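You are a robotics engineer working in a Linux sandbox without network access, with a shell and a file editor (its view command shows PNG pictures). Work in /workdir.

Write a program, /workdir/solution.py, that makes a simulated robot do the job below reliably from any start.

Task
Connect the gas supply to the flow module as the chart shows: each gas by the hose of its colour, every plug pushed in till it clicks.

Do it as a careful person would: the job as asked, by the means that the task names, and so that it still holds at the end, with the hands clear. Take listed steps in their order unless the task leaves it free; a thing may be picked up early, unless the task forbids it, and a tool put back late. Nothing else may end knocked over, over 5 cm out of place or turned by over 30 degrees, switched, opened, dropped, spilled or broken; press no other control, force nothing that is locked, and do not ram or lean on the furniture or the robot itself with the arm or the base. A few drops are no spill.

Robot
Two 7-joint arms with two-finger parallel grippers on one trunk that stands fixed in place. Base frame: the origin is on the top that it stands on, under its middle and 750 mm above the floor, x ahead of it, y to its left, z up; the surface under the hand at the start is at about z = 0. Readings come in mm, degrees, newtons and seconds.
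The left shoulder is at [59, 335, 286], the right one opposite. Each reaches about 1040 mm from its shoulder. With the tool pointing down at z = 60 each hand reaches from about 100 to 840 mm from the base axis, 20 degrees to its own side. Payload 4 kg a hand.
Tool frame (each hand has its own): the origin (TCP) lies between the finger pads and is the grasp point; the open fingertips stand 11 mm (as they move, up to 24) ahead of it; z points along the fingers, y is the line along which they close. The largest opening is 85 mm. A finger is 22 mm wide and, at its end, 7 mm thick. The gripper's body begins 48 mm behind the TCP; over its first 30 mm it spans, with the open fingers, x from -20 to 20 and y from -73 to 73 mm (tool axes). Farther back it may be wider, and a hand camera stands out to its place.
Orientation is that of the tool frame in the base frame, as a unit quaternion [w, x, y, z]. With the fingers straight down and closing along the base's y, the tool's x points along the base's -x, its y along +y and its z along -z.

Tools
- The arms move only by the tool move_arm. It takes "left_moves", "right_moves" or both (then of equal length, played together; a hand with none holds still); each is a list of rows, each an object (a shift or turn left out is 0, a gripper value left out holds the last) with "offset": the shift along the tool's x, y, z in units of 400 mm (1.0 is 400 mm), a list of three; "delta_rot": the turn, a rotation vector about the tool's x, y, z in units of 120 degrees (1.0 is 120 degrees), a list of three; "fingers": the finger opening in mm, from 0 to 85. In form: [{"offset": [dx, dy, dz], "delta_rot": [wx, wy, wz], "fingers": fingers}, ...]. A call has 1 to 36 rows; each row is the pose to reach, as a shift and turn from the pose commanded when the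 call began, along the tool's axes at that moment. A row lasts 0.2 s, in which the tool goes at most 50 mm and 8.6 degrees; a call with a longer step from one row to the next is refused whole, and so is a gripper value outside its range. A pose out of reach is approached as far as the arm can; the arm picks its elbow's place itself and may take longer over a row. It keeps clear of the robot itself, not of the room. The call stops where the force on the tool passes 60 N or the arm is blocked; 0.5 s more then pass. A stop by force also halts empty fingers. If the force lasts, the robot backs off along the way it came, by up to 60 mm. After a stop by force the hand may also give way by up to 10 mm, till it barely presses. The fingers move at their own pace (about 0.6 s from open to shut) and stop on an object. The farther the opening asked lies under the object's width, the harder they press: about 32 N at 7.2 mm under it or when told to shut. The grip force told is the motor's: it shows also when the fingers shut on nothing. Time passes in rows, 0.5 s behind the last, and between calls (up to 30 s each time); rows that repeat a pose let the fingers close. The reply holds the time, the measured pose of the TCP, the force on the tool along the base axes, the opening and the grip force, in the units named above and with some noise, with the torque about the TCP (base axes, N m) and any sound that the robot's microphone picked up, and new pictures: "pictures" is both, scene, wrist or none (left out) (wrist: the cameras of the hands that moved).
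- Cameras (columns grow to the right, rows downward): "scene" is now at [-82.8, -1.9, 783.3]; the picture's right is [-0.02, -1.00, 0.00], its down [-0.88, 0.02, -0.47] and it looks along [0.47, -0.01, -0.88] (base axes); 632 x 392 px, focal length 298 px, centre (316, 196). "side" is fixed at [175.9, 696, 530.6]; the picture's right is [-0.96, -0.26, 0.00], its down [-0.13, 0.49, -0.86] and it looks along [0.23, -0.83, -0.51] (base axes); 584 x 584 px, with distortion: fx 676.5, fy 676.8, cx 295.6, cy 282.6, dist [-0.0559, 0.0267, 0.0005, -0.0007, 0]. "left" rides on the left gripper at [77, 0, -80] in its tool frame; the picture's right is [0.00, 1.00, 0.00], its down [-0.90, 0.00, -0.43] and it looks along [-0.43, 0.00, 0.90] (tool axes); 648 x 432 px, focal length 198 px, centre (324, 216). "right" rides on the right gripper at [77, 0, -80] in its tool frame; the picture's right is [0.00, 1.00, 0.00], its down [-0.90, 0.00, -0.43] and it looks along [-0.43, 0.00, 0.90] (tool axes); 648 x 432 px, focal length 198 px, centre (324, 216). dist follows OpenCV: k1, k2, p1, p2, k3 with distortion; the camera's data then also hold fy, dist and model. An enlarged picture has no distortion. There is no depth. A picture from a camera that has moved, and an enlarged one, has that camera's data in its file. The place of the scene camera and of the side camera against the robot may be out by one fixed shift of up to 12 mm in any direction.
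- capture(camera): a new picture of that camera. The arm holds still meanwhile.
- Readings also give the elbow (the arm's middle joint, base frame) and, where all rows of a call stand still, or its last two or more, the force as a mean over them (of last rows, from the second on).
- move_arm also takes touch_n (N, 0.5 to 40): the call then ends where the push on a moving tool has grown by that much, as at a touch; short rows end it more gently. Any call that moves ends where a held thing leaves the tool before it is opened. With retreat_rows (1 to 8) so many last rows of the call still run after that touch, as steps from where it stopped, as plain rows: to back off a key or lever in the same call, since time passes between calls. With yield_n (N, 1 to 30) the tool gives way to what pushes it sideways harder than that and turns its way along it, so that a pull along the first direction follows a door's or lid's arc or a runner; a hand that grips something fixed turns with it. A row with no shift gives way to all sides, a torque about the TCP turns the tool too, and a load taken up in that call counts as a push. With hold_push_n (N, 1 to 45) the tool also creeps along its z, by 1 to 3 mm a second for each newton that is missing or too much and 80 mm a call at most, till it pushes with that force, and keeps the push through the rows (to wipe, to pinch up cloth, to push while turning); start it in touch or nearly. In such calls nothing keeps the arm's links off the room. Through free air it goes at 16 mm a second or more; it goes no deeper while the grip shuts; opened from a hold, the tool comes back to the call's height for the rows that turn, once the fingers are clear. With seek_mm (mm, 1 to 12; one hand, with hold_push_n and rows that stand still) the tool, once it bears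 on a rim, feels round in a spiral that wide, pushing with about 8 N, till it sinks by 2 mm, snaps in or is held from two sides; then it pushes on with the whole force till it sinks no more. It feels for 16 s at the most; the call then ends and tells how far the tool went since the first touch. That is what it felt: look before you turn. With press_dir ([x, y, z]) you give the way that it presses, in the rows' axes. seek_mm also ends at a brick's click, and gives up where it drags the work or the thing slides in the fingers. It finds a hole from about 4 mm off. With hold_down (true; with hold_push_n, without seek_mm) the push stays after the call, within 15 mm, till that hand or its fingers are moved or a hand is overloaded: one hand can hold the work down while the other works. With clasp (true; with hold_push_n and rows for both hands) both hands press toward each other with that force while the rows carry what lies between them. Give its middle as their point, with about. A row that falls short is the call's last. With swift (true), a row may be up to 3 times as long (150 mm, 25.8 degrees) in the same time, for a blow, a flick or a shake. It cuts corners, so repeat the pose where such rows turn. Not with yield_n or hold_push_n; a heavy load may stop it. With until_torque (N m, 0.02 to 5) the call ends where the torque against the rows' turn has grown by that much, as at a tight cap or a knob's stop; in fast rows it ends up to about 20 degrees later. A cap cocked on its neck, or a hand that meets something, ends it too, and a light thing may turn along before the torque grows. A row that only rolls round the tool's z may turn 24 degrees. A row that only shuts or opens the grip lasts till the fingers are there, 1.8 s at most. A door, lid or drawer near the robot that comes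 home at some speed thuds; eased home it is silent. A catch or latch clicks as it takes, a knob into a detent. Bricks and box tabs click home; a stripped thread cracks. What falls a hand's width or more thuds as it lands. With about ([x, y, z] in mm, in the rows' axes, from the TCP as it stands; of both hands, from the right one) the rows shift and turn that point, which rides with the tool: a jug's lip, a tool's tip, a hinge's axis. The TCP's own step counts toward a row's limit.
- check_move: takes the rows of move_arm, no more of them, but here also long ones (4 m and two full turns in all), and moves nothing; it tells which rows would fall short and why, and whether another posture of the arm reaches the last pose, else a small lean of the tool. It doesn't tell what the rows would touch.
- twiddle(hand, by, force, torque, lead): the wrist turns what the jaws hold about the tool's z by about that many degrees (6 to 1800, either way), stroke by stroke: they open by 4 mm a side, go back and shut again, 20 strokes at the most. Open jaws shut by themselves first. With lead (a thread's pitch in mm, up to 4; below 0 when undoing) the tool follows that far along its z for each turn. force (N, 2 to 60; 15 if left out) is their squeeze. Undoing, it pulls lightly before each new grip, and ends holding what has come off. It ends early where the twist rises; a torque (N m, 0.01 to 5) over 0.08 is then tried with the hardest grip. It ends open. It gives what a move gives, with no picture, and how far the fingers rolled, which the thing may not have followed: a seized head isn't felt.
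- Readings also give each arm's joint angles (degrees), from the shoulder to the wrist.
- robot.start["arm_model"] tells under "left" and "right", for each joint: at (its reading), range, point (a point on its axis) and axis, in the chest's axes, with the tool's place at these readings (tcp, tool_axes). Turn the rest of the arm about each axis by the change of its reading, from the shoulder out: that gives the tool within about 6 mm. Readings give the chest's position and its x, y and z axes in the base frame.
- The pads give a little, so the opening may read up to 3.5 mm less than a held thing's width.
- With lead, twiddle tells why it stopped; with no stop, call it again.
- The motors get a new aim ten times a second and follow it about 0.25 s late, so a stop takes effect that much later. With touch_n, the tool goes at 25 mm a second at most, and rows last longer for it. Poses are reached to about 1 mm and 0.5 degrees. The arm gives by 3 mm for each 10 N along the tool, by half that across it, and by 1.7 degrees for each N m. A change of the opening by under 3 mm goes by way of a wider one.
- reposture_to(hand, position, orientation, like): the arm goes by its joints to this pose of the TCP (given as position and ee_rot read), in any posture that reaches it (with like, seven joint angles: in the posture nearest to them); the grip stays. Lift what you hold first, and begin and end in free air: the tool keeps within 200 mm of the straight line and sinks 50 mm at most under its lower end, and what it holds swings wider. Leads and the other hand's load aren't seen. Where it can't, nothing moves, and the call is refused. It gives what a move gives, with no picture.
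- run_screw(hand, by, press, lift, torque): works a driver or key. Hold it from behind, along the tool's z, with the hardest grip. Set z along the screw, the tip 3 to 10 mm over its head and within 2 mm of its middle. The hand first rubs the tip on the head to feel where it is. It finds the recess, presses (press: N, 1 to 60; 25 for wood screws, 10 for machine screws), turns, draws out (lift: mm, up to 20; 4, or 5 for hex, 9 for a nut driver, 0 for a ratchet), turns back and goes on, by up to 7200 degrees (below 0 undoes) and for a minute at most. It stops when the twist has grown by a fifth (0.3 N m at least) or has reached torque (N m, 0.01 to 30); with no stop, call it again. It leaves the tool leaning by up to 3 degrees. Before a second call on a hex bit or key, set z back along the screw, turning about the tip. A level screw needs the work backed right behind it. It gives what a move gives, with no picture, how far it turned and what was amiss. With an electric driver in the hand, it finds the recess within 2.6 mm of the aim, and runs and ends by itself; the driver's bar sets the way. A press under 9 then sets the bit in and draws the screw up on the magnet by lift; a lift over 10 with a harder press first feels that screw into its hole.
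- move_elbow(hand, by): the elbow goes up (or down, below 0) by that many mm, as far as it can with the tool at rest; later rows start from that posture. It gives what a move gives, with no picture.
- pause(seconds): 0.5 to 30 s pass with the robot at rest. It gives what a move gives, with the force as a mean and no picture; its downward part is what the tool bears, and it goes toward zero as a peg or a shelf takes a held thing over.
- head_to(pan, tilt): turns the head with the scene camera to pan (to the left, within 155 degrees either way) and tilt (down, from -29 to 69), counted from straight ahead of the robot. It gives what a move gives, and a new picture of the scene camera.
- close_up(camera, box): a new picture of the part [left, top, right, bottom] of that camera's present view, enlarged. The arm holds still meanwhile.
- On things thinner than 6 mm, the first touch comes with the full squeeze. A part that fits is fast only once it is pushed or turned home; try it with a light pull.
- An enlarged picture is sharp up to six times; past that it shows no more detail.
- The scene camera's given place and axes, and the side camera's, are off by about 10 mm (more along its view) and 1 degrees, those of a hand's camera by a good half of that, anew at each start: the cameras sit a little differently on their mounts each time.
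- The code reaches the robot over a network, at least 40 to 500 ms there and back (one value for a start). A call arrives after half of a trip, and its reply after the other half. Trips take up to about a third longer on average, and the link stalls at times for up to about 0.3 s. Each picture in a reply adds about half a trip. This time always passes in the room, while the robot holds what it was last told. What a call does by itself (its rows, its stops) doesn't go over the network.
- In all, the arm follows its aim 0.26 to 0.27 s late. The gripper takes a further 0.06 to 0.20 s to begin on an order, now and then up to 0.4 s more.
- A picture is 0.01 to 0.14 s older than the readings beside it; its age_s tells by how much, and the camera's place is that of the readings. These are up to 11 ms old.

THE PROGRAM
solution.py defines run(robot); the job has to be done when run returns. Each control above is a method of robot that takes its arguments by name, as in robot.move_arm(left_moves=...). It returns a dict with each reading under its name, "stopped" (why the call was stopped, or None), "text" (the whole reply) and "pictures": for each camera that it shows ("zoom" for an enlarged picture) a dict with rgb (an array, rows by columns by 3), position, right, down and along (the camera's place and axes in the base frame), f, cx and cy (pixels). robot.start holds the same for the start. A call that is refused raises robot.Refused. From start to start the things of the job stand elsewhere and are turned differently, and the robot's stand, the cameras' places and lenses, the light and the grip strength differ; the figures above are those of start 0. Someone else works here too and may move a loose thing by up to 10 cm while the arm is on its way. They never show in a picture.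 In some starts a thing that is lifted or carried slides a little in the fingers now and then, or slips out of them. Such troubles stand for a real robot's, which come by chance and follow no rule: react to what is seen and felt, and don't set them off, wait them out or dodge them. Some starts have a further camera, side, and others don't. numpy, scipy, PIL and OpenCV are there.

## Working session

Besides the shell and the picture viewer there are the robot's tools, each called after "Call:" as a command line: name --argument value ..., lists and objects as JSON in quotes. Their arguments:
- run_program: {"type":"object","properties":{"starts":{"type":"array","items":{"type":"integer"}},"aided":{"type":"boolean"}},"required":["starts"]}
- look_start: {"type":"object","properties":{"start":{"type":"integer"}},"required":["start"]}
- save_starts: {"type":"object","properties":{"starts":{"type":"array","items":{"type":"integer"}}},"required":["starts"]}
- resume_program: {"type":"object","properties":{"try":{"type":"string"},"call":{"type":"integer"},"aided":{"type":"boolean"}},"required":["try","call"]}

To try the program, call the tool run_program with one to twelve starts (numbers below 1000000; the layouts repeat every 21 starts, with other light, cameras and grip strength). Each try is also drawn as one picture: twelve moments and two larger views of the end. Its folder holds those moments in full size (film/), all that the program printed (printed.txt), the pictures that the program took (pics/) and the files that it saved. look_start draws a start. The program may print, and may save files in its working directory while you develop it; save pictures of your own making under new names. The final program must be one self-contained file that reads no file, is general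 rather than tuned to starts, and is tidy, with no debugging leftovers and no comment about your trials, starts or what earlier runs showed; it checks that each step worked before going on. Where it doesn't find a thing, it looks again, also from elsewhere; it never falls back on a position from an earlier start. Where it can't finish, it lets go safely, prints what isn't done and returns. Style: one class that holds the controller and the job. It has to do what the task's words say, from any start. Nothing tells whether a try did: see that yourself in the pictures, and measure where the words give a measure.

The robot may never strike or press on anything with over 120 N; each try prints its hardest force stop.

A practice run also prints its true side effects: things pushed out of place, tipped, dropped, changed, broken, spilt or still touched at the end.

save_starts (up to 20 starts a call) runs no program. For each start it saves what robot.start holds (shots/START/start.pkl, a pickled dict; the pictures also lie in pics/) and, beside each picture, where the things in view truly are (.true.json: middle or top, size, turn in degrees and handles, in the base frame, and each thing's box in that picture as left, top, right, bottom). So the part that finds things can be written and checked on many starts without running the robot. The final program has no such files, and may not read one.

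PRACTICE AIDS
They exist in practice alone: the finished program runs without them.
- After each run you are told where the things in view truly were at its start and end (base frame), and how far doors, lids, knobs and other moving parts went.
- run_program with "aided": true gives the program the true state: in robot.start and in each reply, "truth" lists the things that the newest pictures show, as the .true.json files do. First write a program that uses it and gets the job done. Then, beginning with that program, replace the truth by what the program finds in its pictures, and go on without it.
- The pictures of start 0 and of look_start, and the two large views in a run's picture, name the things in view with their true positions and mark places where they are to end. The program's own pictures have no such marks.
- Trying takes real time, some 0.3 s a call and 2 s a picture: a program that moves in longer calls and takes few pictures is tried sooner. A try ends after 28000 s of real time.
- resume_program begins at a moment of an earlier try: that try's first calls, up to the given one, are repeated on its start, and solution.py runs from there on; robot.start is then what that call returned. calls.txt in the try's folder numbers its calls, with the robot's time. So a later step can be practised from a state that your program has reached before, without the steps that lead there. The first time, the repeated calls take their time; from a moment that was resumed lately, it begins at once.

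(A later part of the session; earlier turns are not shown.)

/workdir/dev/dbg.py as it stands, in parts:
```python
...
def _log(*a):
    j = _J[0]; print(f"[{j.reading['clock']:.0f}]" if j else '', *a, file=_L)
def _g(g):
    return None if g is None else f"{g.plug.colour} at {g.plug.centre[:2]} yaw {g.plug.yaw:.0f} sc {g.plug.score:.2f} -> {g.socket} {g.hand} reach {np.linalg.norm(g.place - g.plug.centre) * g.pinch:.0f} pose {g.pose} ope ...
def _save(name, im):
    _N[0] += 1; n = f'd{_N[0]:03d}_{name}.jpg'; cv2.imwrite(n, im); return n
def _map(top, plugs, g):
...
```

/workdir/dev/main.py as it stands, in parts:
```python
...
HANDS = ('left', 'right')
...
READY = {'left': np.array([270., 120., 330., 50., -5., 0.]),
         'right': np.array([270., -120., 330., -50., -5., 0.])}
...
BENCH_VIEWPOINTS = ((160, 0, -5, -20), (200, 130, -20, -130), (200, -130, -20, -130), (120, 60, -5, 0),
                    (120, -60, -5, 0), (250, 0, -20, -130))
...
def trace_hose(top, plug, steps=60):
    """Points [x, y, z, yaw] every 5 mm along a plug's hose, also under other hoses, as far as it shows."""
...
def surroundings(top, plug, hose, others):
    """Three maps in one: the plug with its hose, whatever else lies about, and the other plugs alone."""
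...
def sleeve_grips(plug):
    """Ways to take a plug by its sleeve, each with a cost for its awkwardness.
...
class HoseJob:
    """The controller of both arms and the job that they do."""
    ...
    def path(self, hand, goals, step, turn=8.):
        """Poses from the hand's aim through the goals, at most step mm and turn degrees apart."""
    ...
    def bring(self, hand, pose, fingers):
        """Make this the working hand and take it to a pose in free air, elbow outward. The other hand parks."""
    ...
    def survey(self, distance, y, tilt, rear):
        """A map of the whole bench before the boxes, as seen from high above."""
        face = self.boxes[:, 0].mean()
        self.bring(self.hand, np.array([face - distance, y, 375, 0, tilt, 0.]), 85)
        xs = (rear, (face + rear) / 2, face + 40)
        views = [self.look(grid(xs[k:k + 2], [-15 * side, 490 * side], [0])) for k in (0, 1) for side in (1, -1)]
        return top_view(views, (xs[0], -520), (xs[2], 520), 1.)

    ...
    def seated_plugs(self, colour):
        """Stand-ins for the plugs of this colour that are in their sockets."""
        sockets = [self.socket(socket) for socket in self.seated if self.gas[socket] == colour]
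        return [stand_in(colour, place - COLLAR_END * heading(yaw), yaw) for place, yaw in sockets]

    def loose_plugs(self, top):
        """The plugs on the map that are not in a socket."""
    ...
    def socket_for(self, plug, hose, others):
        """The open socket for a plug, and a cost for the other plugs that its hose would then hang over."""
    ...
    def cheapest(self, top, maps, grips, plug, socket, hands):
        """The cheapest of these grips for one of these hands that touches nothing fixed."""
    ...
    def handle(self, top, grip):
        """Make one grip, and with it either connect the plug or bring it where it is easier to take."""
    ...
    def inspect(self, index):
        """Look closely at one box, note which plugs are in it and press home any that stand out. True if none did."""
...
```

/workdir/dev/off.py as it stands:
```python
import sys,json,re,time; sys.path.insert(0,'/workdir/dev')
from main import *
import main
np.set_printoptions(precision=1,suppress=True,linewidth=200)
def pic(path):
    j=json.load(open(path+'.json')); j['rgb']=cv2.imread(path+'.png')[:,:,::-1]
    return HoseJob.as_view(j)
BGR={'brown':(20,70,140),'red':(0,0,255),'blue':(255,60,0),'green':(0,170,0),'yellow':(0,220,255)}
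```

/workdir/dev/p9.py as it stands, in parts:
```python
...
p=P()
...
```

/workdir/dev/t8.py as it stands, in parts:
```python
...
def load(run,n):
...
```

```bash
cd /workdir/dev; cp main.py main_v9.py; cat > short.py <<'E'

_cheap = HoseJob.cheapest
HoseJob.cheapest = lambda s, top, maps, grips, plug, socket, hands: _cheap(s, top, maps, grips, plug, socket, [s.hand])
def _ca(s):
    out = [''.join(c[:2] for _, c in sorted(s.gas.items())) == 'brreblgryeblbryeregr']
    for hand in HANDS[::-1]:
        s.bring(hand, READY[hand], 85)
        top = s.survey(*BENCH_VIEWPOINTS[0]); plugs = s.loose_plugs(top); grips = []
        for plug in plugs:
            hose, others = trace_hose(top, plug), [o for o in plugs if o is not plug]
            socket, _ = s.socket_for(plug, hose, others)
            g = s.cheapest(top, surroundings(top, plug, hose, others + s.seated_plugs(plug.colour)), sleeve_grips(plug), plug, socket, None)
            grips.append(g)
        g = min(grips, key=lambda g: g.cost)
        _log(f'NEXT seated {len(s.seated)} loose {len(plugs)}', _g(g), _save('map', _map(top, plugs, g)))
        n = len(plugs) + len(s.seated)
        s.handle(top, g); ok = g.socket in s.seated
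        s.inspect(g.socket[0])
        out += [hand, n, round(min(p.score for p in plugs), 2), g.plug.colour, ok, g.socket in s.seated]
    return str(out)
HoseJob.connect_all = _ca
E
cat main.py dbg.py short.py > ../solution.py
```

```text
(no output)
```

Call:
run_program --starts '[43,1001,1002,1003,1004,1005,1006,1008,1009,1010,1011,1012]' --aided true

```text
start 43: the program ran to its end; ended at 182 s after 92 calls; force stops 0; side effects: none; picture: runs/025_start43/film.png
truly, at the start (base frame, mm): brown hose middle [296.0, -279.0, 3.0]; brown hose plug middle [253.0, -121.0, 7.0], turned 8.0 degrees; brown hose plug middle [293.0, -115.0, 7.0], turned -174.0 degrees; red hose middle [386.0, 195.0, 3.0]; red hose plug middle [410.0, 35.0, 7.0], turned 11.0 degrees; red hose plug middle [451.0, 42.0, 7.0], turned 15.0 degrees; blue hose middle [443.0, -318.0, 3.0]; blue hose plug middle [385.0, -179.0, 7.0], turned 38.0 degrees; blue hose plug middle [417.0, -154.0, 7.0], turned -143.0 degrees; green hose middle [351.0, 251.0, 5.0]; green hose plug middle [305.0, 90.0, 7.0], turned -15.0 degrees; green hose plug middle [342.0, 94.0, 7.0], turned -13.0 degrees; yellow hose middle [122.0, 92.0, 3.0]; yellow hose plug middle [112.0, -71.0, 7.0], turned -176.0 degrees; yellow hose plug middle [152.0, -69.0, 7.0], turned -176.0 degrees; green banded collection tube middle [446.0, -565.0, 48.0], turned -90.0 degrees
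truly, at the end (base frame, mm): brown hose middle [322.0, -220.0, 10.0]; brown hose plug middle [463.0, -129.0, 40.0], turned -169.0 degrees; brown hose plug middle [290.0, -102.0, 7.0], turned -149.0 degrees; red hose middle [391.0, 184.0, 3.0]; red hose plug middle [419.0, 25.0, 7.0], turned -167.0 degrees; red hose plug middle [464.0, 35.0, 7.0], turned 14.0 degrees; blue hose middle [443.0, -318.0, 3.0]; blue hose plug middle [385.0, -179.0, 7.0], turned 38.0 degrees; blue hose plug middle [417.0, -154.0, 7.0], turned -143.0 degrees; green hose middle [355.0, 236.0, 5.0]; green hose plug middle [320.0, 75.0, 7.0], turned -7.0 degrees; green hose plug middle [343.0, 77.0, 7.0], turned -12.0 degrees; yellow hose middle [284.0, -44.0, 9.0]; yellow hose plug middle [59.0, -73.0, 7.0], turned -60.0 degrees; yellow hose plug middle [463.0, -175.0, 40.0], turned -78.0 degrees; purple banded collection tube middle [370.0, -565.0, 48.0], turned -90.0 degrees
Not done: [True, 'right', 10, np.float32(1.42), 'yellow', True, True, 'left', 10, np.float32(1.59), 'brown', True, True].

start 1001: the program ran to its end; ended at 191 s after 98 calls; force stops 0; side effects: none; picture: runs/025_start1001/film.png
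truly, at the start (base frame, mm): brown hose middle [196.0, -190.0, 3.0]; brown hose plug middle [200.0, -26.0, 7.0], turned -8.0 degrees; brown hose plug middle [241.0, -32.0, 7.0], turned 169.0 degrees; red hose middle [357.0, 243.0, 3.0]; red hose plug middle [340.0, 80.0, 7.0], turned -179.0 degrees; red hose plug middle [381.0, 81.0, 7.0], turned 2.0 degrees; blue hose middle [272.0, -341.0, 3.0]; blue hose plug middle [343.0, -193.0, 7.0], turned -33.0 degrees; blue hose plug middle [377.0, -215.0, 7.0], turned 147.0 degrees; green hose middle [287.0, 274.0, 3.0]; green hose plug middle [260.0, 112.0, 7.0], turned -2.0 degrees; green hose plug middle [299.0, 110.0, 7.0], turned 176.0 degrees; yellow hose middle [203.0, 268.0, 3.0]; yellow hose plug middle [182.0, 105.0, 7.0], turned 180.0 degrees; yellow hose plug middle [222.0, 105.0, 7.0], turned 180.0 degrees; green banded collection tube middle [396.0, -565.0, 48.0], turned -90.0 degrees
truly, at the end (base frame, mm): brown hose middle [212.0, -30.0, 3.0]; brown hose plug middle [204.0, 144.0, 7.0], turned -10.0 degrees; brown hose plug middle [284.0, 114.0, 7.0], turned 169.0 degrees; red hose middle [357.0, 265.0, 10.0]; red hose plug middle [412.0, 201.0, 40.0], turned -83.0 degrees; red hose plug middle [381.0, 81.0, 7.0], turned 174.0 degrees; blue hose middle [245.0, -142.0, 10.0]; blue hose plug middle [413.0, -83.0, 40.0], turned 161.0 degrees; blue hose plug middle [395.0, -204.0, 7.0], turned 101.0 degrees; green hose middle [287.0, 274.0, 3.0]; green hose plug middle [260.0, 112.0, 7.0], turned -2.0 degrees; green hose plug middle [299.0, 110.0, 7.0], turned 0.0 degrees; yellow hose middle [203.0, 268.0, 3.0]; yellow hose plug middle [182.0, 105.0, 7.0], turned 180.0 degrees; yellow hose plug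 middle [222.0, 105.0, 7.0], turned 180.0 degrees; red banded collection tube middle [358.0, -565.0, 48.0], turned -90.0 degrees
Not done: [True, 'right', 10, np.float32(1.5), 'red', True, True, 'left', 10, np.float32(1.62), 'blue', True, True].

start 1002: the program ran to its end; ended at 197 s after 91 calls; force stops 0; side effects: none; picture: runs/025_start1002/film.png
truly, at the start (base frame, mm): brown hose middle [195.0, -271.0, 3.0]; brown hose plug middle [197.0, -107.0, 7.0], turned -8.0 degrees; brown hose plug middle [237.0, -113.0, 7.0], turned 170.0 degrees; red hose middle [318.0, 222.0, 3.0]; red hose plug middle [349.0, 61.0, 7.0], turned 10.0 degrees; red hose plug middle [383.0, 73.0, 7.0], turned -168.0 degrees; blue hose middle [354.0, -279.0, 3.0]; blue hose plug middle [339.0, -125.0, 7.0], turned 15.0 degrees; blue hose plug middle [378.0, -115.0, 7.0], turned -165.0 degrees; green hose middle [253.0, 113.0, 4.0]; green hose plug middle [319.0, -35.0, 7.0], turned 27.0 degrees; green hose plug middle [355.0, -17.0, 7.0], turned -155.0 degrees; yellow hose middle [268.0, 142.0, 5.0]; yellow hose plug middle [194.0, -9.0, 7.0], turned -20.0 degrees; yellow hose plug middle [230.0, -12.0, 7.0], turned -19.0 degrees
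truly, at the end (base frame, mm): brown hose middle [195.0, 150.0, 10.0]; brown hose plug middle [413.0, 247.0, 40.0], turned -93.0 degrees; brown hose plug middle [218.0, -46.0, 7.0], turned 72.0 degrees; red hose middle [319.0, 247.0, 8.0]; red hose plug middle [413.0, 201.0, 40.0], turned 83.0 degrees; red hose plug middle [383.0, 73.0, 7.0], turned -170.0 degrees; blue hose middle [354.0, -279.0, 3.0]; blue hose plug middle [339.0, -125.0, 7.0], turned 15.0 degrees; blue hose plug middle [378.0, -115.0, 7.0], turned -165.0 degrees; green hose middle [255.0, 112.0, 4.0]; green hose plug middle [324.0, -37.0, 7.0], turned 27.0 degrees; green hose plug middle [355.0, -17.0, 7.0], turned -161.0 degrees; yellow hose middle [260.0, 143.0, 5.0]; yellow hose plug middle [195.0, -9.0, 7.0], turned -21.0 degrees; yellow hose plug middle [250.0, -21.0, 7.0], turned -6.0 degrees; red banded collection tube middle [358.0, -565.0, 48.0], turned -90.0 degrees
Not done: [True, 'right', 10, np.float32(1.62), 'red', True, True, 'left', 10, np.float32(1.59), 'brown', True, True].

start 1003: the program ran to its end; ended at 171 s after 91 calls; force stops 0; side effects: none; picture: runs/025_start1003/film.png
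truly, at the start (base frame, mm): brown hose middle [200.0, -267.0, 3.0]; brown hose plug middle [194.0, -103.0, 7.0], turned -5.0 degrees; brown hose plug middle [234.0, -107.0, 7.0], turned 173.0 degrees; red hose middle [321.0, 227.0, 3.0]; red hose plug middle [351.0, 68.0, 7.0], turned 9.0 degrees; red hose plug middle [389.0, 76.0, 7.0], turned 20.0 degrees; blue hose middle [358.0, -260.0, 3.0]; blue hose plug middle [349.0, -96.0, 7.0], turned -4.0 degrees; blue hose plug middle [389.0, -99.0, 7.0], turned 176.0 degrees; green hose middle [265.0, 143.0, 4.0]; green hose plug middle [234.0, -23.0, 7.0], turned -5.0 degrees; green hose plug middle [272.0, -16.0, 7.0], turned -3.0 degrees; yellow hose middle [65.0, 148.0, 3.0]; yellow hose plug middle [78.0, -15.0, 7.0], turned -169.0 degrees; yellow hose plug middle [117.0, -7.0, 7.0], turned -169.0 degrees
truly, at the end (base frame, mm): brown hose middle [196.0, -225.0, 3.0]; brown hose plug middle [167.0, -67.0, 7.0], turned -4.0 degrees; brown hose plug middle [243.0, -59.0, 7.0], turned -11.0 degrees; red hose middle [319.0, 247.0, 8.0]; red hose plug middle [413.0, 201.0, 40.0], turned 85.0 degrees; red hose plug middle [386.0, 75.0, 7.0], turned -157.0 degrees; blue hose middle [279.0, -1.0, 13.0]; blue hose plug middle [413.0, 155.0, 41.0], turned -113.0 degrees; blue hose plug middle [414.0, -52.0, 7.0], turned 139.0 degrees; green hose middle [261.0, 143.0, 4.0]; green hose plug middle [234.0, -23.0, 7.0], turned -5.0 degrees; green hose plug middle [272.0, -16.0, 7.0], turned -3.0 degrees; yellow hose middle [65.0, 148.0, 3.0]; yellow hose plug middle [78.0, -15.0, 7.0], turned -169.0 degrees; yellow hose plug middle [117.0, -7.0, 7.0], turned -169.0 degrees; red banded collection tube middle [358.0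, -565.0, 48.0], turned -90.0 degrees
Not done: [True, 'right', 10, np.float32(1.55), 'red', True, True, 'left', 10, np.float32(1.62), 'blue', True, True].

start 1004: the program ran to its end; ended at 178 s after 93 calls; force stops 0; side effects: none; picture: runs/025_start1004/film.png
truly, at the start (base frame, mm): brown hose middle [246.0, -262.0, 5.0]; brown hose plug middle [162.0, -123.0, 7.0], turned 15.0 degrees; brown hose plug middle [203.0, -103.0, 7.0], turned -152.0 degrees; red hose middle [389.0, 245.0, 3.0]; red hose plug middle [354.0, 85.0, 7.0], turned 175.0 degrees; red hose plug middle [394.0, 82.0, 7.0], turned -5.0 degrees; blue hose middle [271.0, -178.0, 3.0]; blue hose plug middle [333.0, -25.0, 7.0], turned 150.0 degrees; blue hose plug middle [366.0, -47.0, 7.0], turned 152.0 degrees; green hose middle [289.0, 240.0, 3.0]; green hose plug middle [260.0, 79.0, 7.0], turned -3.0 degrees; green hose plug middle [299.0, 77.0, 7.0], turned 175.0 degrees; yellow hose middle [145.0, 144.0, 3.0]; yellow hose plug middle [135.0, -20.0, 7.0], turned -177.0 degrees; yellow hose plug middle [175.0, -17.0, 7.0], turned -177.0 degrees
truly, at the end (base frame, mm): brown hose middle [280.0, -211.0, 11.0]; brown hose plug middle [413.0, -129.0, 40.0], turned -95.0 degrees; brown hose plug middle [199.0, -65.0, 7.0], turned -143.0 degrees; red hose middle [389.0, 245.0, 3.0]; red hose plug middle [354.0, 85.0, 7.0], turned 175.0 degrees; red hose plug middle [394.0, 82.0, 7.0], turned -5.0 degrees; blue hose middle [274.0, -177.0, 3.0]; blue hose plug middle [348.0, -29.0, 7.0], turned 149.0 degrees; blue hose plug middle [366.0, -47.0, 7.0], turned 154.0 degrees; green hose middle [287.0, 208.0, 3.0]; green hose plug middle [270.0, 36.0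, 7.0], turned -6.0 degrees; green hose plug middle [295.0, 57.0, 7.0], turned 0.0 degrees; yellow hose middle [267.0, -14.0, 13.0]; yellow hose plug middle [134.0, -55.0, 7.0], turned -173.0 degrees; yellow hose plug middle [413.0, -175.0, 40.0], turned -78.0 degrees; red banded collection tube middle [358.0, -565.0, 48.0], turned -90.0 degrees
Not done: [True, 'right', 10, np.float32(1.6), 'yellow', True, True, 'left', 10, np.float32(1.46), 'brown', True, True].

start 1005: the program ran to its end; ended at 178 s after 94 calls; force stops 0; side effects: none; picture: runs/025_start1005/film.png
truly, at the start (base frame, mm): brown hose middle [335.0, -328.0, 4.0]; brown hose plug middle [323.0, -167.0, 7.0], turned 169.0 degrees; brown hose plug middle [364.0, -164.0, 7.0], turned 179.0 degrees; red hose middle [377.0, 205.0, 3.0]; red hose plug middle [342.0, 45.0, 7.0], turned 175.0 degrees; red hose plug middle [382.0, 42.0, 7.0], turned -5.0 degrees; blue hose middle [315.0, -221.0, 3.0]; blue hose plug middle [315.0, -53.0, 7.0], turned -7.0 degrees; blue hose plug middle [354.0, -67.0, 7.0], turned 175.0 degrees; green hose middle [128.0, 76.0, 13.0]; green hose plug middle [185.0, -75.0, 7.0], turned 32.0 degrees; green hose plug middle [220.0, -58.0, 7.0], turned 28.0 degrees; yellow hose middle [84.0, 143.0, 4.0]; yellow hose plug middle [114.0, -20.0, 7.0], turned 26.0 degrees; yellow hose plug middle [152.0, -2.0, 7.0], turned -10.0 degrees
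truly, at the end (base frame, mm): brown hose middle [324.0, -291.0, 3.0]; brown hose plug middle [319.0, -117.0, 7.0], turned -9.0 degrees; brown hose plug middle [379.0, -144.0, 7.0], turned 179.0 degrees; red hose middle [377.0, 205.0, 3.0]; red hose plug middle [342.0, 45.0, 7.0], turned 175.0 degrees; red hose plug middle [382.0, 42.0, 7.0], turned -5.0 degrees; blue hose middle [284.0, -11.0, 12.0]; blue hose plug middle [413.0, 155.0, 40.0], turned -91.0 degrees; blue hose plug middle [370.0, -35.0, 7.0], turned 173.0 degrees; green hose middle [199.0, 93.0, 14.0]; green hose plug middle [413.0, 109.0, 40.0], turned 90.0 degrees; green hose plug middle [168.0, -109.0, 7.0], turned 4.0 degrees; yellow hose middle [83.0, 69.0, 3.0]; yellow hose plug middle [78.0, -115.0, 7.0], turned 16.0 degrees; yellow hose plug middle [144.0, -60.0, 7.0], turned 180.0 degrees; red banded collection tube middle [358.0, -565.0, 48.0], turned -90.0 degrees
Not done: [True, 'right', 10, np.float32(1.64), 'green', True, True, 'left', 10, np.float32(1.6), 'blue', True, True].

start 1006: the program ran to its end; ended at 183 s after 92 calls; force stops 0; side effects: none; picture: runs/025_start1006/film.png
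truly, at the start (base frame, mm): brown hose middle [224.0, -302.0, 3.0]; brown hose plug middle [207.0, -139.0, 7.0], turned -1.0 degrees; brown hose plug middle [247.0, -139.0, 7.0], turned 177.0 degrees; red hose middle [428.0, 151.0, 4.0]; red hose plug middle [424.0, 2.0, 7.0], turned 163.0 degrees; red hose plug middle [463.0, -10.0, 7.0], turned -14.0 degrees; blue hose middle [321.0, -287.0, 3.0]; blue hose plug middle [332.0, -123.0, 7.0], turned -11.0 degrees; blue hose plug middle [371.0, -131.0, 7.0], turned 169.0 degrees; green hose middle [367.0, 120.0, 3.0]; green hose plug middle [289.0, -25.0, 7.0], turned -21.0 degrees; green hose plug middle [326.0, -39.0, 7.0], turned 157.0 degrees; yellow hose middle [48.0, 80.0, 3.0]; yellow hose plug middle [118.0, -68.0, 7.0], turned -148.0 degrees; yellow hose plug middle [152.0, -47.0, 7.0], turned -148.0 degrees
truly, at the end (base frame, mm): brown hose middle [224.0, -302.0, 3.0]; brown hose plug middle [207.0, -139.0, 7.0], turned -1.0 degrees; brown hose plug middle [247.0, -139.0, 7.0], turned 178.0 degrees; red hose middle [428.0, 151.0, 4.0]; red hose plug middle [424.0, 2.0, 7.0], turned 163.0 degrees; red hose plug middle [463.0, -10.0, 7.0], turned -14.0 degrees; blue hose middle [325.0, -203.0, 9.0]; blue hose plug middle [343.0, -104.0, 7.0], turned -50.0 degrees; blue hose plug middle [463.0, -83.0, 40.0], turned -91.0 degrees; green hose middle [367.0, 120.0, 3.0]; green hose plug middle [289.0, -25.0, 7.0], turned -21.0 degrees; green hose plug middle [326.0, -39.0, 7.0], turned 157.0 degrees; yellow hose middle [236.0, 95.0, 9.0]; yellow hose plug middle [119.0, -83.0, 7.0], turned 176.0 degrees; yellow hose plug middle [463.0, 63.0, 40.0], turned 20.0 degrees; purple banded collection tube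 middle [370.0, -565.0, 48.0], turned -90.0 degrees
Not done: [True, 'right', 10, np.float32(1.56), 'yellow', True, True, 'left', 10, np.float32(1.57), 'blue', True, True].

start 1008: the program ran to its end; ended at 180 s after 96 calls; force stops 0; side effects: none; picture: runs/025_start1008/film.png
truly, at the start (base frame, mm): brown hose middle [336.0, -364.0, 4.0]; brown hose plug middle [327.0, -201.0, 7.0], turned -58.0 degrees; brown hose plug middle [369.0, -202.0, 7.0], turned -30.0 degrees; red hose middle [368.0, 268.0, 3.0]; red hose plug middle [338.0, 107.0, 7.0], turned -3.0 degrees; red hose plug middle [378.0, 105.0, 7.0], turned -3.0 degrees; blue hose middle [336.0, -249.0, 3.0]; blue hose plug middle [275.0, -98.0, 7.0], turned 11.0 degrees; blue hose plug middle [314.0, -85.0, 7.0], turned 16.0 degrees; green hose middle [327.0, 100.0, 4.0]; green hose plug middle [373.0, -22.0, 7.0], turned -19.0 degrees; green hose plug middle [409.0, -35.0, 7.0], turned 160.0 degrees; yellow hose middle [221.0, 111.0, 3.0]; yellow hose plug middle [152.0, -38.0, 7.0], turned 162.0 degrees; yellow hose plug middle [190.0, -50.0, 7.0], turned 162.0 degrees; green banded collection tube middle [396.0, -565.0, 48.0], turned -90.0 degrees
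truly, at the end (base frame, mm): brown hose middle [296.0, -317.0, 4.0]; brown hose plug middle [318.0, -158.0, 7.0], turned -8.0 degrees; brown hose plug middle [371.0, -167.0, 7.0], turned 160.0 degrees; red hose middle [368.0, 268.0, 3.0]; red hose plug middle [338.0, 107.0, 7.0], turned -3.0 degrees; red hose plug middle [378.0, 105.0, 7.0], turned -3.0 degrees; blue hose middle [331.0, -206.0, 10.0]; blue hose plug middle [413.0, -83.0, 40.0], turned -107.0 degrees; blue hose plug middle [311.0, -75.0, 7.0], turned -155.0 degrees; green hose middle [331.0, 101.0, 3.0]; green hose plug middle [375.0, -24.0, 7.0], turned -20.0 degrees; green hose plug middle [410.0, -35.0, 7.0], turned 160.0 degrees; yellow hose middle [231.0, 129.0, 9.0]; yellow hose plug middle [152.0, -41.0, 7.0], turned -13.0 degrees; yellow hose plug middle [413.0, 63.0, 40.0], turned 12.0 degrees; red banded collection tube middle [358.0, -565.0, 48.0], turned -90.0 degrees
Not done: [True, 'right', 10, np.float32(1.54), 'yellow', True, True, 'left', 10, np.float32(1.57), 'blue', True, True].

start 1009: the program ran to its end; ended at 201 s after 93 calls; force stops 0; side effects: none; picture: runs/025_start1009/film.png
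truly, at the start (base frame, mm): brown hose middle [296.0, -279.0, 3.0]; brown hose plug middle [253.0, -121.0, 7.0], turned 8.0 degrees; brown hose plug middle [293.0, -115.0, 7.0], turned -174.0 degrees; red hose middle [386.0, 195.0, 3.0]; red hose plug middle [410.0, 36.0, 7.0], turned 11.0 degrees; red hose plug middle [451.0, 42.0, 7.0], turned 15.0 degrees; blue hose middle [443.0, -318.0, 3.0]; blue hose plug middle [385.0, -179.0, 7.0], turned 38.0 degrees; blue hose plug middle [417.0, -154.0, 7.0], turned -143.0 degrees; green hose middle [351.0, 251.0, 5.0]; green hose plug middle [305.0, 90.0, 7.0], turned -15.0 degrees; green hose plug middle [342.0, 94.0, 7.0], turned -13.0 degrees; yellow hose middle [122.0, 92.0, 3.0]; yellow hose plug middle [112.0, -71.0, 7.0], turned -176.0 degrees; yellow hose plug middle [152.0, -68.0, 7.0], turned -176.0 degrees; green banded collection tube middle [446.0, -565.0, 48.0], turned -90.0 degrees
truly, at the end (base frame, mm): brown hose middle [309.0, -195.0, 10.0]; brown hose plug middle [463.0, -129.0, 40.0], turned -102.0 degrees; brown hose plug middle [218.0, -41.0, 7.0], turned 24.0 degrees; red hose middle [393.0, 179.0, 3.0]; red hose plug middle [422.0, 21.0, 7.0], turned -168.0 degrees; red hose plug middle [468.0, 29.0, 7.0], turned 15.0 degrees; blue hose middle [443.0, -318.0, 3.0]; blue hose plug middle [385.0, -179.0, 7.0], turned 38.0 degrees; blue hose plug middle [417.0, -154.0, 7.0], turned -143.0 degrees; green hose middle [356.0, 231.0, 5.0]; green hose plug middle [304.0, 73.0, 7.0], turned -18.0 degrees; green hose plug middle [344.0, 70.0, 7.0], turned -12.0 degrees; yellow hose middle [273.0, -54.0, 9.0]; yellow hose plug middle [52.0, -100.0, 7.0], turned 126.0 degrees; yellow hose plug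 middle [463.0, -175.0, 40.0], turned 82.0 degrees; purple banded collection tube middle [370.0, -565.0, 48.0], turned -90.0 degrees
Not done: [True, 'right', 10, np.float32(1.54), 'yellow', True, True, 'left', 10, np.float32(1.55), 'brown', True, True].

start 1010: the program ran to its end; ended at 181 s after 91 calls; force stops 0; side effects: none; picture: runs/025_start1010/film.png
truly, at the start (base frame, mm): brown hose middle [354.0, -318.0, 4.0]; brown hose plug middle [267.0, -178.0, 7.0], turned 19.0 degrees; brown hose plug middle [306.0, -163.0, 7.0], turned 21.0 degrees; red hose middle [404.0, 148.0, 3.0]; red hose plug middle [376.0, -9.0, 7.0], turned 168.0 degrees; red hose plug middle [417.0, -18.0, 7.0], turned -12.0 degrees; blue hose middle [331.0, -328.0, 4.0]; blue hose plug middle [358.0, -168.0, 7.0], turned -24.0 degrees; blue hose plug middle [398.0, -179.0, 7.0], turned -8.0 degrees; green hose middle [321.0, 144.0, 4.0]; green hose plug middle [301.0, -19.0, 7.0], turned -4.0 degrees; green hose plug middle [341.0, -18.0, 7.0], turned 2.0 degrees; yellow hose middle [245.0, 71.0, 3.0]; yellow hose plug middle [156.0, -67.0, 7.0], turned 153.0 degrees; yellow hose plug middle [192.0, -83.0, 7.0], turned 154.0 degrees; green banded collection tube middle [446.0, -615.0, 48.0], turned -90.0 degrees
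truly, at the end (base frame, mm): brown hose middle [309.0, -298.0, 3.0]; brown hose plug middle [230.0, -131.0, 7.0], turned 14.0 degrees; brown hose plug middle [304.0, -159.0, 7.0], turned -153.0 degrees; red hose middle [404.0, 148.0, 3.0]; red hose plug middle [376.0, -9.0, 7.0], turned 168.0 degrees; red hose plug middle [417.0, -18.0, 7.0], turned -12.0 degrees; blue hose middle [339.0, -198.0, 10.0]; blue hose plug middle [463.0, -133.0, 41.0], turned -99.0 degrees; blue hose plug middle [341.0, -27.0, 7.0], turned -3.0 degrees; green hose middle [314.0, 131.0, 10.0]; green hose plug middle [307.0, -40.0, 7.0], turned 0.0 degrees; green hose plug middle [463.0, 59.0, 41.0], turned 82.0 degrees; yellow hose middle [234.0, 62.0, 3.0]; yellow hose plug middle [126.0, -75.0, 7.0], turned 153.0 degrees; yellow hose plug middle [190.0, -89.0, 7.0], turned 141.0 degrees; purple banded collection tube middle [370.0, -615.0, 48.0], turned -90.0 degrees
Not done: [True, 'right', 10, np.float32(1.59), 'green', True, True, 'left', 10, np.float32(1.58), 'blue', True, True].

start 1011: the program ran to its end; ended at 207 s after 98 calls; force stops 0; side effects: none; picture: runs/025_start1011/film.png
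truly, at the start (base frame, mm): brown hose middle [286.0, -388.0, 3.0]; brown hose plug middle [264.0, -225.0, 7.0], turned 0.0 degrees; brown hose plug middle [305.0, -225.0, 7.0], turned 178.0 degrees; red hose middle [327.0, 64.0, 4.0]; red hose plug middle [256.0, -83.0, 7.0], turned -18.0 degrees; red hose plug middle [293.0, -96.0, 7.0], turned -19.0 degrees; blue hose middle [417.0, -381.0, 3.0]; blue hose plug middle [374.0, -235.0, 7.0], turned 28.0 degrees; blue hose plug middle [410.0, -215.0, 7.0], turned -152.0 degrees; green hose middle [382.0, 95.0, 4.0]; green hose plug middle [421.0, -64.0, 7.0], turned 21.0 degrees; green hose plug middle [458.0, -50.0, 7.0], turned 21.0 degrees; yellow hose middle [216.0, 178.0, 3.0]; yellow hose plug middle [191.0, 16.0, 7.0], turned 178.0 degrees; yellow hose plug middle [231.0, 15.0, 7.0], turned 178.0 degrees
truly, at the end (base frame, mm): brown hose middle [314.0, -225.0, 9.0]; brown hose plug middle [463.0, -179.0, 40.0], turned -108.0 degrees; brown hose plug middle [363.0, -71.0, 7.0], turned 174.0 degrees; red hose middle [328.0, 64.0, 4.0]; red hose plug middle [256.0, -83.0, 7.0], turned -18.0 degrees; red hose plug middle [293.0, -96.0, 7.0], turned -19.0 degrees; blue hose middle [417.0, -381.0, 3.0]; blue hose plug middle [374.0, -235.0, 7.0], turned 28.0 degrees; blue hose plug middle [410.0, -215.0, 7.0], turned -152.0 degrees; green hose middle [382.0, 95.0, 4.0]; green hose plug middle [421.0, -64.0, 7.0], turned 21.0 degrees; green hose plug middle [458.0, -50.0, 7.0], turned 21.0 degrees; yellow hose middle [320.0, 104.0, 10.0]; yellow hose plug middle [463.0, 13.0, 40.0], turned -73.0 degrees; yellow hose plug middle [222.0, -25.0, 7.0], turned 146.0 degrees; purple banded collection tube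 middle [370.0, -615.0, 48.0], turned -90.0 degrees
Not done: [True, 'right', 10, np.float32(1.54), 'yellow', True, True, 'left', 10, np.float32(1.5), 'brown', True, True].

start 1012: the program ran to its end; ended at 198 s after 92 calls; force stops 0; side effects: none; picture: runs/025_start1012/film.png
truly, at the start (base frame, mm): brown hose middle [233.0, -236.0, 5.0]; brown hose plug middle [170.0, -86.0, 7.0], turned -168.0 degrees; brown hose plug middle [209.0, -73.0, 7.0], turned -165.0 degrees; red hose middle [364.0, 171.0, 3.0]; red hose plug middle [348.0, 14.0, 7.0], turned 170.0 degrees; red hose plug middle [388.0, 7.0, 7.0], turned -10.0 degrees; blue hose middle [244.0, -237.0, 13.0]; blue hose plug middle [296.0, -86.0, 7.0], turned -20.0 degrees; blue hose plug middle [335.0, -101.0, 7.0], turned -33.0 degrees; green hose middle [277.0, 204.0, 7.0]; green hose plug middle [267.0, 42.0, 7.0], turned -7.0 degrees; green hose plug middle [311.0, 46.0, 7.0], turned -169.0 degrees; yellow hose middle [205.0, 179.0, 6.0]; yellow hose plug middle [110.0, 41.0, 7.0], turned 148.0 degrees; yellow hose plug middle [151.0, 35.0, 7.0], turned 168.0 degrees
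truly, at the end (base frame, mm): brown hose middle [279.0, -187.0, 12.0]; brown hose plug middle [413.0, -129.0, 41.0], turned 99.0 degrees; brown hose plug middle [197.0, -36.0, 7.0], turned -143.0 degrees; red hose middle [364.0, 171.0, 3.0]; red hose plug middle [348.0, 14.0, 7.0], turned 170.0 degrees; red hose plug middle [388.0, 7.0, 7.0], turned -10.0 degrees; blue hose middle [274.0, -175.0, 19.0]; blue hose plug middle [303.0, -34.0, 7.0], turned -7.0 degrees; blue hose plug middle [413.0, -83.0, 40.0], turned -90.0 degrees; green hose middle [277.0, 204.0, 7.0]; green hose plug middle [267.0, 42.0, 7.0], turned -7.0 degrees; green hose plug middle [311.0, 46.0, 7.0], turned -169.0 degrees; yellow hose middle [205.0, 179.0, 6.0]; yellow hose plug middle [110.0, 41.0, 7.0], turned 148.0 degrees; yellow hose plug middle [151.0, 35.0, 7.0], turned 168.0 degrees; red banded collection tube middle [358.0, -565.0, 48.0], turned -90.0 degrees
Not done: [True, 'right', 10, np.float32(1.45), 'blue', True, True, 'left', 10, np.float32(1.53), 'brown', True, True].
```

Call:
save_starts --starts '[2000,2001,2002,2003,2004,2005,2006,2007,2008,2009,2010,2011,2012,2013,2014,2016,2017,2018,2019,2020]'

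```text
shots/2000: start.pkl, pics/000_scene.true.json, pics/000_right.true.json, pics/000_left.true.json, pics/000_side.true.json
shots/2001: start.pkl, pics/000_scene.true.json, pics/000_right.true.json, pics/000_left.true.json, pics/000_side.true.json
shots/2002: start.pkl, pics/000_scene.true.json, pics/000_right.true.json, pics/000_left.true.json, pics/000_side.true.json
shots/2003: start.pkl, pics/000_scene.true.json, pics/000_right.true.json, pics/000_left.true.json, pics/000_side.true.json
shots/2004: start.pkl, pics/000_scene.true.json, pics/000_right.true.json, pics/000_left.true.json, pics/000_side.true.json
shots/2005: start.pkl, pics/000_scene.true.json, pics/000_right.true.json, pics/000_left.true.json, pics/000_side.true.json
shots/2006: start.pkl, pics/000_scene.true.json, pics/000_right.true.json, pics/000_left.true.json, pics/000_side.true.json
shots/2007: start.pkl, pics/000_scene.true.json, pics/000_right.true.json, pics/000_left.true.json, pics/000_side.true.json
shots/2008: start.pkl, pics/000_scene.true.json, pics/000_right.true.json, pics/000_left.true.json, pics/000_side.true.json
shots/2009: start.pkl, pics/000_scene.true.json, pics/000_right.true.json, pics/000_left.true.json, pics/000_side.true.json
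shots/2010: start.pkl, pics/000_scene.true.json, pics/000_right.true.json, pics/000_left.true.json, pics/000_side.true.json
shots/2011: start.pkl, pics/000_scene.true.json, pics/000_right.true.json, pics/000_left.true.json, pics/000_side.true.json
shots/2012: start.pkl, pics/000_scene.true.json, pics/000_right.true.json, pics/000_left.true.json, pics/000_side.true.json
shots/2013: start.pkl, pics/000_scene.true.json, pics/000_right.true.json, pics/000_left.true.json, pics/000_side.true.json
shots/2014: start.pkl, pics/000_scene.true.json, pics/000_right.true.json, pics/000_left.true.json, pics/000_side.true.json
shots/2016: start.pkl, pics/000_scene.true.json, pics/000_right.true.json, pics/000_left.true.json, pics/000_side.true.json
shots/2017: start.pkl, pics/000_scene.true.json, pics/000_right.true.json, pics/000_left.true.json, pics/000_side.true.json
shots/2018: start.pkl, pics/000_scene.true.json, pics/000_right.true.json, pics/000_left.true.json, pics/000_side.true.json
shots/2019: start.pkl, pics/000_scene.true.json, pics/000_right.true.json, pics/000_left.true.json, pics/000_side.true.json
shots/2020: start.pkl, pics/000_scene.true.json, pics/000_right.true.json, pics/000_left.true.json, pics/000_side.true.json
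```

```bash
ls /workdir/shots | wc -l; ls /workdir/shots/2000 /workdir/shots/2000/pics; df -h /workdir | tail -1
```

```text
59
/workdir/shots/2000:
pics
start.pkl

/workdir/shots/2000/pics:
000_left.json
000_left.png
000_left.true.json
000_right.json
000_right.png
000_right.true.json
000_scene.json
000_scene.png
000_scene.true.json
000_side.json
000_side.png
000_side.true.json
/dev/vda        252G  5.7G   76G   8% /
```

Call:
save_starts --starts '[2021,2022,2023,2024,2025,2026,2027,2028,2029,2030,2031,2032,2033,2034,2035,2037,2038,2039,2040,2041]'

```text
shots/2021: start.pkl, pics/000_scene.true.json, pics/000_right.true.json, pics/000_left.true.json, pics/000_side.true.json
shots/2022: start.pkl, pics/000_scene.true.json, pics/000_right.true.json, pics/000_left.true.json, pics/000_side.true.json
shots/2023: start.pkl, pics/000_scene.true.json, pics/000_right.true.json, pics/000_left.true.json, pics/000_side.true.json
shots/2024: start.pkl, pics/000_scene.true.json, pics/000_right.true.json, pics/000_left.true.json, pics/000_side.true.json
shots/2025: start.pkl, pics/000_scene.true.json, pics/000_right.true.json, pics/000_left.true.json, pics/000_side.true.json
shots/2026: start.pkl, pics/000_scene.true.json, pics/000_right.true.json, pics/000_left.true.json, pics/000_side.true.json
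shots/2027: start.pkl, pics/000_scene.true.json, pics/000_right.true.json, pics/000_left.true.json, pics/000_side.true.json
shots/2028: start.pkl, pics/000_scene.true.json, pics/000_right.true.json, pics/000_left.true.json, pics/000_side.true.json
shots/2029: start.pkl, pics/000_scene.true.json, pics/000_right.true.json, pics/000_left.true.json, pics/000_side.true.json
shots/2030: start.pkl, pics/000_scene.true.json, pics/000_right.true.json, pics/000_left.true.json, pics/000_side.true.json
shots/2031: start.pkl, pics/000_scene.true.json, pics/000_right.true.json, pics/000_left.true.json, pics/000_side.true.json
shots/2032: start.pkl, pics/000_scene.true.json, pics/000_right.true.json, pics/000_left.true.json, pics/000_side.true.json
shots/2033: start.pkl, pics/000_scene.true.json, pics/000_right.true.json, pics/000_left.true.json, pics/000_side.true.json
shots/2034: start.pkl, pics/000_scene.true.json, pics/000_right.true.json, pics/000_left.true.json, pics/000_side.true.json
shots/2035: start.pkl, pics/000_scene.true.json, pics/000_right.true.json, pics/000_left.true.json, pics/000_side.true.json
shots/2037: start.pkl, pics/000_scene.true.json, pics/000_right.true.json, pics/000_left.true.json, pics/000_side.true.json
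shots/2038: start.pkl, pics/000_scene.true.json, pics/000_right.true.json, pics/000_left.true.json, pics/000_side.true.json
shots/2039: start.pkl, pics/000_scene.true.json, pics/000_right.true.json, pics/000_left.true.json, pics/000_side.true.json
shots/2040: start.pkl, pics/000_scene.true.json, pics/000_right.true.json, pics/000_left.true.json, pics/000_side.true.json
shots/2041: start.pkl, pics/000_scene.true.json, pics/000_right.true.json, pics/000_left.true.json, pics/000_side.true.json
```

Call:
save_starts --starts '[2042,2043,2044,2045,2046,2047,2048,2049,2050,2051,2052,2053,2054,2055,2056,2058,2059,2060,2061,2062]'

```text
shots/2042: start.pkl, pics/000_scene.true.json, pics/000_right.true.json, pics/000_left.true.json, pics/000_side.true.json
shots/2043: start.pkl, pics/000_scene.true.json, pics/000_right.true.json, pics/000_left.true.json, pics/000_side.true.json
shots/2044: start.pkl, pics/000_scene.true.json, pics/000_right.true.json, pics/000_left.true.json, pics/000_side.true.json
shots/2045: start.pkl, pics/000_scene.true.json, pics/000_right.true.json, pics/000_left.true.json, pics/000_side.true.json
shots/2046: start.pkl, pics/000_scene.true.json, pics/000_right.true.json, pics/000_left.true.json, pics/000_side.true.json
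shots/2047: start.pkl, pics/000_scene.true.json, pics/000_right.true.json, pics/000_left.true.json, pics/000_side.true.json
shots/2048: start.pkl, pics/000_scene.true.json, pics/000_right.true.json, pics/000_left.true.json, pics/000_side.true.json
shots/2049: start.pkl, pics/000_scene.true.json, pics/000_right.true.json, pics/000_left.true.json, pics/000_side.true.json
shots/2050: start.pkl, pics/000_scene.true.json, pics/000_right.true.json, pics/000_left.true.json, pics/000_side.true.json
shots/2051: start.pkl, pics/000_scene.true.json, pics/000_right.true.json, pics/000_left.true.json, pics/000_side.true.json
shots/2052: start.pkl, pics/000_scene.true.json, pics/000_right.true.json, pics/000_left.true.json, pics/000_side.true.json
shots/2053: start.pkl, pics/000_scene.true.json, pics/000_right.true.json, pics/000_left.true.json, pics/000_side.true.json
shots/2054: start.pkl, pics/000_scene.true.json, pics/000_right.true.json, pics/000_left.true.json, pics/000_side.true.json
shots/2055: start.pkl, pics/000_scene.true.json, pics/000_right.true.json, pics/000_left.true.json, pics/000_side.true.json
shots/2056: start.pkl, pics/000_scene.true.json, pics/000_right.true.json, pics/000_left.true.json, pics/000_side.true.json
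shots/2058: start.pkl, pics/000_scene.true.json, pics/000_right.true.json, pics/000_left.true.json, pics/000_side.true.json
shots/2059: start.pkl, pics/000_scene.true.json, pics/000_right.true.json, pics/000_left.true.json, pics/000_side.true.json
shots/2060: start.pkl, pics/000_scene.true.json, pics/000_right.true.json, pics/000_left.true.json, pics/000_side.true.json
shots/2061: start.pkl, pics/000_scene.true.json, pics/000_right.true.json, pics/000_left.true.json, pics/000_side.true.json
shots/2062: start.pkl, pics/000_scene.true.json, pics/000_right.true.json, pics/000_left.true.json, pics/000_side.true.json
```

Call:
save_starts --starts '[2063,2064,2065,2066,2067,2068,2069,2070,2071,2072,2073,2074,2075,2076,2077,2079,2080,2081,2082,2083]'

```text
shots/2063: start.pkl, pics/000_scene.true.json, pics/000_right.true.json, pics/000_left.true.json, pics/000_side.true.json
shots/2064: start.pkl, pics/000_scene.true.json, pics/000_right.true.json, pics/000_left.true.json, pics/000_side.true.json
shots/2065: start.pkl, pics/000_scene.true.json, pics/000_right.true.json, pics/000_left.true.json, pics/000_side.true.json
shots/2066: start.pkl, pics/000_scene.true.json, pics/000_right.true.json, pics/000_left.true.json, pics/000_side.true.json
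shots/2067: start.pkl, pics/000_scene.true.json, pics/000_right.true.json, pics/000_left.true.json, pics/000_side.true.json
shots/2068: start.pkl, pics/000_scene.true.json, pics/000_right.true.json, pics/000_left.true.json, pics/000_side.true.json
shots/2069: start.pkl, pics/000_scene.true.json, pics/000_right.true.json, pics/000_left.true.json, pics/000_side.true.json
shots/2070: start.pkl, pics/000_scene.true.json, pics/000_right.true.json, pics/000_left.true.json, pics/000_side.true.json
shots/2071: start.pkl, pics/000_scene.true.json, pics/000_right.true.json, pics/000_left.true.json, pics/000_side.true.json
shots/2072: start.pkl, pics/000_scene.true.json, pics/000_right.true.json, pics/000_left.true.json, pics/000_side.true.json
shots/2073: start.pkl, pics/000_scene.true.json, pics/000_right.true.json, pics/000_left.true.json, pics/000_side.true.json
shots/2074: start.pkl, pics/000_scene.true.json, pics/000_right.true.json, pics/000_left.true.json, pics/000_side.true.json
shots/2075: start.pkl, pics/000_scene.true.json, pics/000_right.true.json, pics/000_left.true.json, pics/000_side.true.json
shots/2076: start.pkl, pics/000_scene.true.json, pics/000_right.true.json, pics/000_left.true.json, pics/000_side.true.json
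shots/2077: start.pkl, pics/000_scene.true.json, pics/000_right.true.json, pics/000_left.true.json, pics/000_side.true.json
shots/2079: start.pkl, pics/000_scene.true.json, pics/000_right.true.json, pics/000_left.true.json, pics/000_side.true.json
shots/2080: start.pkl, pics/000_scene.true.json, pics/000_right.true.json, pics/000_left.true.json, pics/000_side.true.json
shots/2081: start.pkl, pics/000_scene.true.json, pics/000_right.true.json, pics/000_left.true.json, pics/000_side.true.json
shots/2082: start.pkl, pics/000_scene.true.json, pics/000_right.true.json, pics/000_left.true.json, pics/000_side.true.json
shots/2083: start.pkl, pics/000_scene.true.json, pics/000_right.true.json, pics/000_left.true.json, pics/000_side.true.json
```

Call:
save_starts --starts '[2084,2085,2086,2087,2088,2089,2090,2091,2092,2093,2094,2095,2096,2097,2098,2100,2101,2102,2103,2104]'

```text
shots/2084: start.pkl, pics/000_scene.true.json, pics/000_right.true.json, pics/000_left.true.json, pics/000_side.true.json
shots/2085: start.pkl, pics/000_scene.true.json, pics/000_right.true.json, pics/000_left.true.json, pics/000_side.true.json
shots/2086: start.pkl, pics/000_scene.true.json, pics/000_right.true.json, pics/000_left.true.json, pics/000_side.true.json
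shots/2087: start.pkl, pics/000_scene.true.json, pics/000_right.true.json, pics/000_left.true.json, pics/000_side.true.json
shots/2088: start.pkl, pics/000_scene.true.json, pics/000_right.true.json, pics/000_left.true.json, pics/000_side.true.json
shots/2089: start.pkl, pics/000_scene.true.json, pics/000_right.true.json, pics/000_left.true.json, pics/000_side.true.json
shots/2090: start.pkl, pics/000_scene.true.json, pics/000_right.true.json, pics/000_left.true.json, pics/000_side.true.json
shots/2091: start.pkl, pics/000_scene.true.json, pics/000_right.true.json, pics/000_left.true.json, pics/000_side.true.json
shots/2092: start.pkl, pics/000_scene.true.json, pics/000_right.true.json, pics/000_left.true.json, pics/000_side.true.json
shots/2093: start.pkl, pics/000_scene.true.json, pics/000_right.true.json, pics/000_left.true.json, pics/000_side.true.json
shots/2094: start.pkl, pics/000_scene.true.json, pics/000_right.true.json, pics/000_left.true.json, pics/000_side.true.json
shots/2095: start.pkl, pics/000_scene.true.json, pics/000_right.true.json, pics/000_left.true.json, pics/000_side.true.json
shots/2096: start.pkl, pics/000_scene.true.json, pics/000_right.true.json, pics/000_left.true.json, pics/000_side.true.json
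shots/2097: start.pkl, pics/000_scene.true.json, pics/000_right.true.json, pics/000_left.true.json, pics/000_side.true.json
shots/2098: start.pkl, pics/000_scene.true.json, pics/000_right.true.json, pics/000_left.true.json, pics/000_side.true.json
shots/2100: start.pkl, pics/000_scene.true.json, pics/000_right.true.json, pics/000_left.true.json, pics/000_side.true.json
shots/2101: start.pkl, pics/000_scene.true.json, pics/000_right.true.json, pics/000_left.true.json, pics/000_side.true.json
shots/2102: start.pkl, pics/000_scene.true.json, pics/000_right.true.json, pics/000_left.true.json, pics/000_side.true.json
shots/2103: start.pkl, pics/000_scene.true.json, pics/000_right.true.json, pics/000_left.true.json, pics/000_side.true.json
shots/2104: start.pkl, pics/000_scene.true.json, pics/000_right.true.json, pics/000_left.true.json, pics/000_side.true.json
```

```bash
cd /workdir/dev; cat > ext.py <<'E'
from off import *
import pickle,glob,os
R=[];N=[]
for d in sorted(glob.glob('../shots/*')):
    s=pickle.load(open(d+'/start.pkl','rb'))
    for c in ('left','right','scene'):
        p=s['pictures'][c]; im=p['rgb'].astype(np.float32)
        part=im[:150,120:-120] if c!='scene' else im[120:260,200:430]
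        w=np.median(part,(0,1)); g=im.mean(2)
        a=np.abs(g-cv2.GaussianBlur(g,(0,0),1)); b=np.abs(cv2.GaussianBlur(g,(0,0),1)-cv2.GaussianBlur(g,(0,0),2.5))
        sharp=np.percentile(a,99.5)/np.percentile(b,99.5)
        ch=part[...,0]/w[0]-part[...,2]/w[2]; noise=np.median(np.abs(ch-cv2.GaussianBlur(ch,(0,0),1.5)))
        R.append([w.mean(),w[0]/w[1],w[2]/w[1],sharp,noise*100,(part.max(2)>=254).mean(),p['f']]); N.append((int(os.path.basename(d)),c))
R=np.array(R); np.set_printoptions(precision=2)
for grp in (('left','right'),('scene',)):
    I=np.array([i for i,n in enumerate(N) if n[1] in grp]); print(grp)
    for k,name in enumerate(['bright','r/g','b/g','sharp','noise','clip','f']):
        o=I[np.argsort(R[I,k])]
        print(name,np.percentile(R[I,k],[5,50,95]),'LO',[(N[i][0],N[i][1][0],round(float(R[i,k]),2)) for i in o[:3]],'HI',[(N[i][0],N[i][1][0],round(float(R[i,k]),2)) for i in o[::-1][:3]])
E
python ext.py
```

```text
('left', 'right')
bright [142.95 169.17 206.25] LO [(2028, 'r', 127.0), (17, 'r', 130.33), (2054, 'l', 133.33)] HI [(2096, 'l', 245.0), (26, 'r', 227.0), (2058, 'r', 225.33)]
r/g [0.96 1.02 1.07] LO [(2013, 'r', 0.94), (2091, 'l', 0.94), (2037, 'r', 0.94)] HI [(2090, 'l', 1.18), (5, 'l', 1.14), (2040, 'r', 1.12)]
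b/g [0.86 0.92 0.97] LO [(2090, 'l', 0.82), (2076, 'r', 0.83), (2018, 'l', 0.83)] HI [(2028, 'r', 1.02), (2013, 'r', 1.01), (2070, 'r', 1.01)]
sharp [0.71 1.08 1.67] LO [(2066, 'l', 0.57), (2042, 'l', 0.6), (2031, 'l', 0.61)] HI [(2013, 'l', 1.97), (2062, 'r', 1.96), (2019, 'r', 1.87)]
noise [0.26 0.35 0.53] LO [(2103, 'r', 0.23), (26, 'r', 0.23), (2101, 'r', 0.23)] HI [(2090, 'l', 0.92), (2067, 'l', 0.71), (2027, 'r', 0.59)]
clip [0. 0. 0.] LO [(0, 'l', 0.0), (11, 'r', 0.0), (11, 'l', 0.0)] HI [(2096, 'l', 0.63), (2061, 'l', 0.21), (2058, 'r', 0.16)]
f [198.3 198.3 198.3] LO [(0, 'l', 198.3), (0, 'r', 198.3), (1, 'l', 198.3)] HI [(9, 'r', 198.3), (9, 'l', 198.3), (8, 'r', 198.3)]
('scene',)
bright [126.63 148.   175.07] LO [(2067, 's', 117.67), (34, 's', 121.33), (2027, 's', 123.33)] HI [(2004, 's', 191.33), (2103, 's', 182.67), (2061, 's', 182.0)]
r/g [0.96 1.02 1.07] LO [(2028, 's', 0.89), (2014, 's', 0.94), (2073, 's', 0.95)] HI [(7, 's', 1.12), (27, 's', 1.1), (2000, 's', 1.09)]
b/g [0.86 0.92 0.98] LO [(2076, 's', 0.82), (2067, 's', 0.83), (2096, 's', 0.84)] HI [(2028, 's', 1.03), (2060, 's', 1.01), (2070, 's', 1.0)]
sharp [1.12 1.59 2.25] LO [(2062, 's', 0.99), (2013, 's', 1.01), (2086, 's', 1.02)] HI [(10, 's', 2.49), (2082, 's', 2.46), (2063, 's', 2.33)]
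noise [0.34 0.49 0.74] LO [(2070, 's', 0.31), (2014, 's', 0.31), (2005, 's', 0.32)] HI [(2067, 's', 0.91), (2054, 's', 0.91), (38, 's', 0.91)]
clip [0. 0. 0.] LO [(0, 's', 0.0), (1, 's', 0.0), (11, 's', 0.0)] HI [(2020, 's', 0.0), (2061, 's', 0.0), (2055, 's', 0.0)]
f [237.16 270.2  323.31] LO [(2043, 's', 233.7), (2, 's', 234.8), (2086, 's', 235.6)] HI [(2098, 's', 326.0), (2088, 's', 325.6), (2096, 's', 325.2)]
```

```bash
cd /workdir/dev; python -c "
import cv2,numpy as np
L=[(2096,'left'),(2090,'left'),(2066,'left'),(2028,'right'),(2061,'left'),(2013,'left')]
ims=[cv2.resize(cv2.imread(f'../shots/{n}/pics/000_{c}.png'),(486,324),interpolation=cv2.INTER_AREA) for n,c in L]
cv2.imwrite('/tmp/a.png',np.vstack([np.hstack(ims[:3]),np.hstack(ims[3:])]))"; cmp <(cat main.py dbg.py short.py) ../solution.py && echo same
```

```text
same
```

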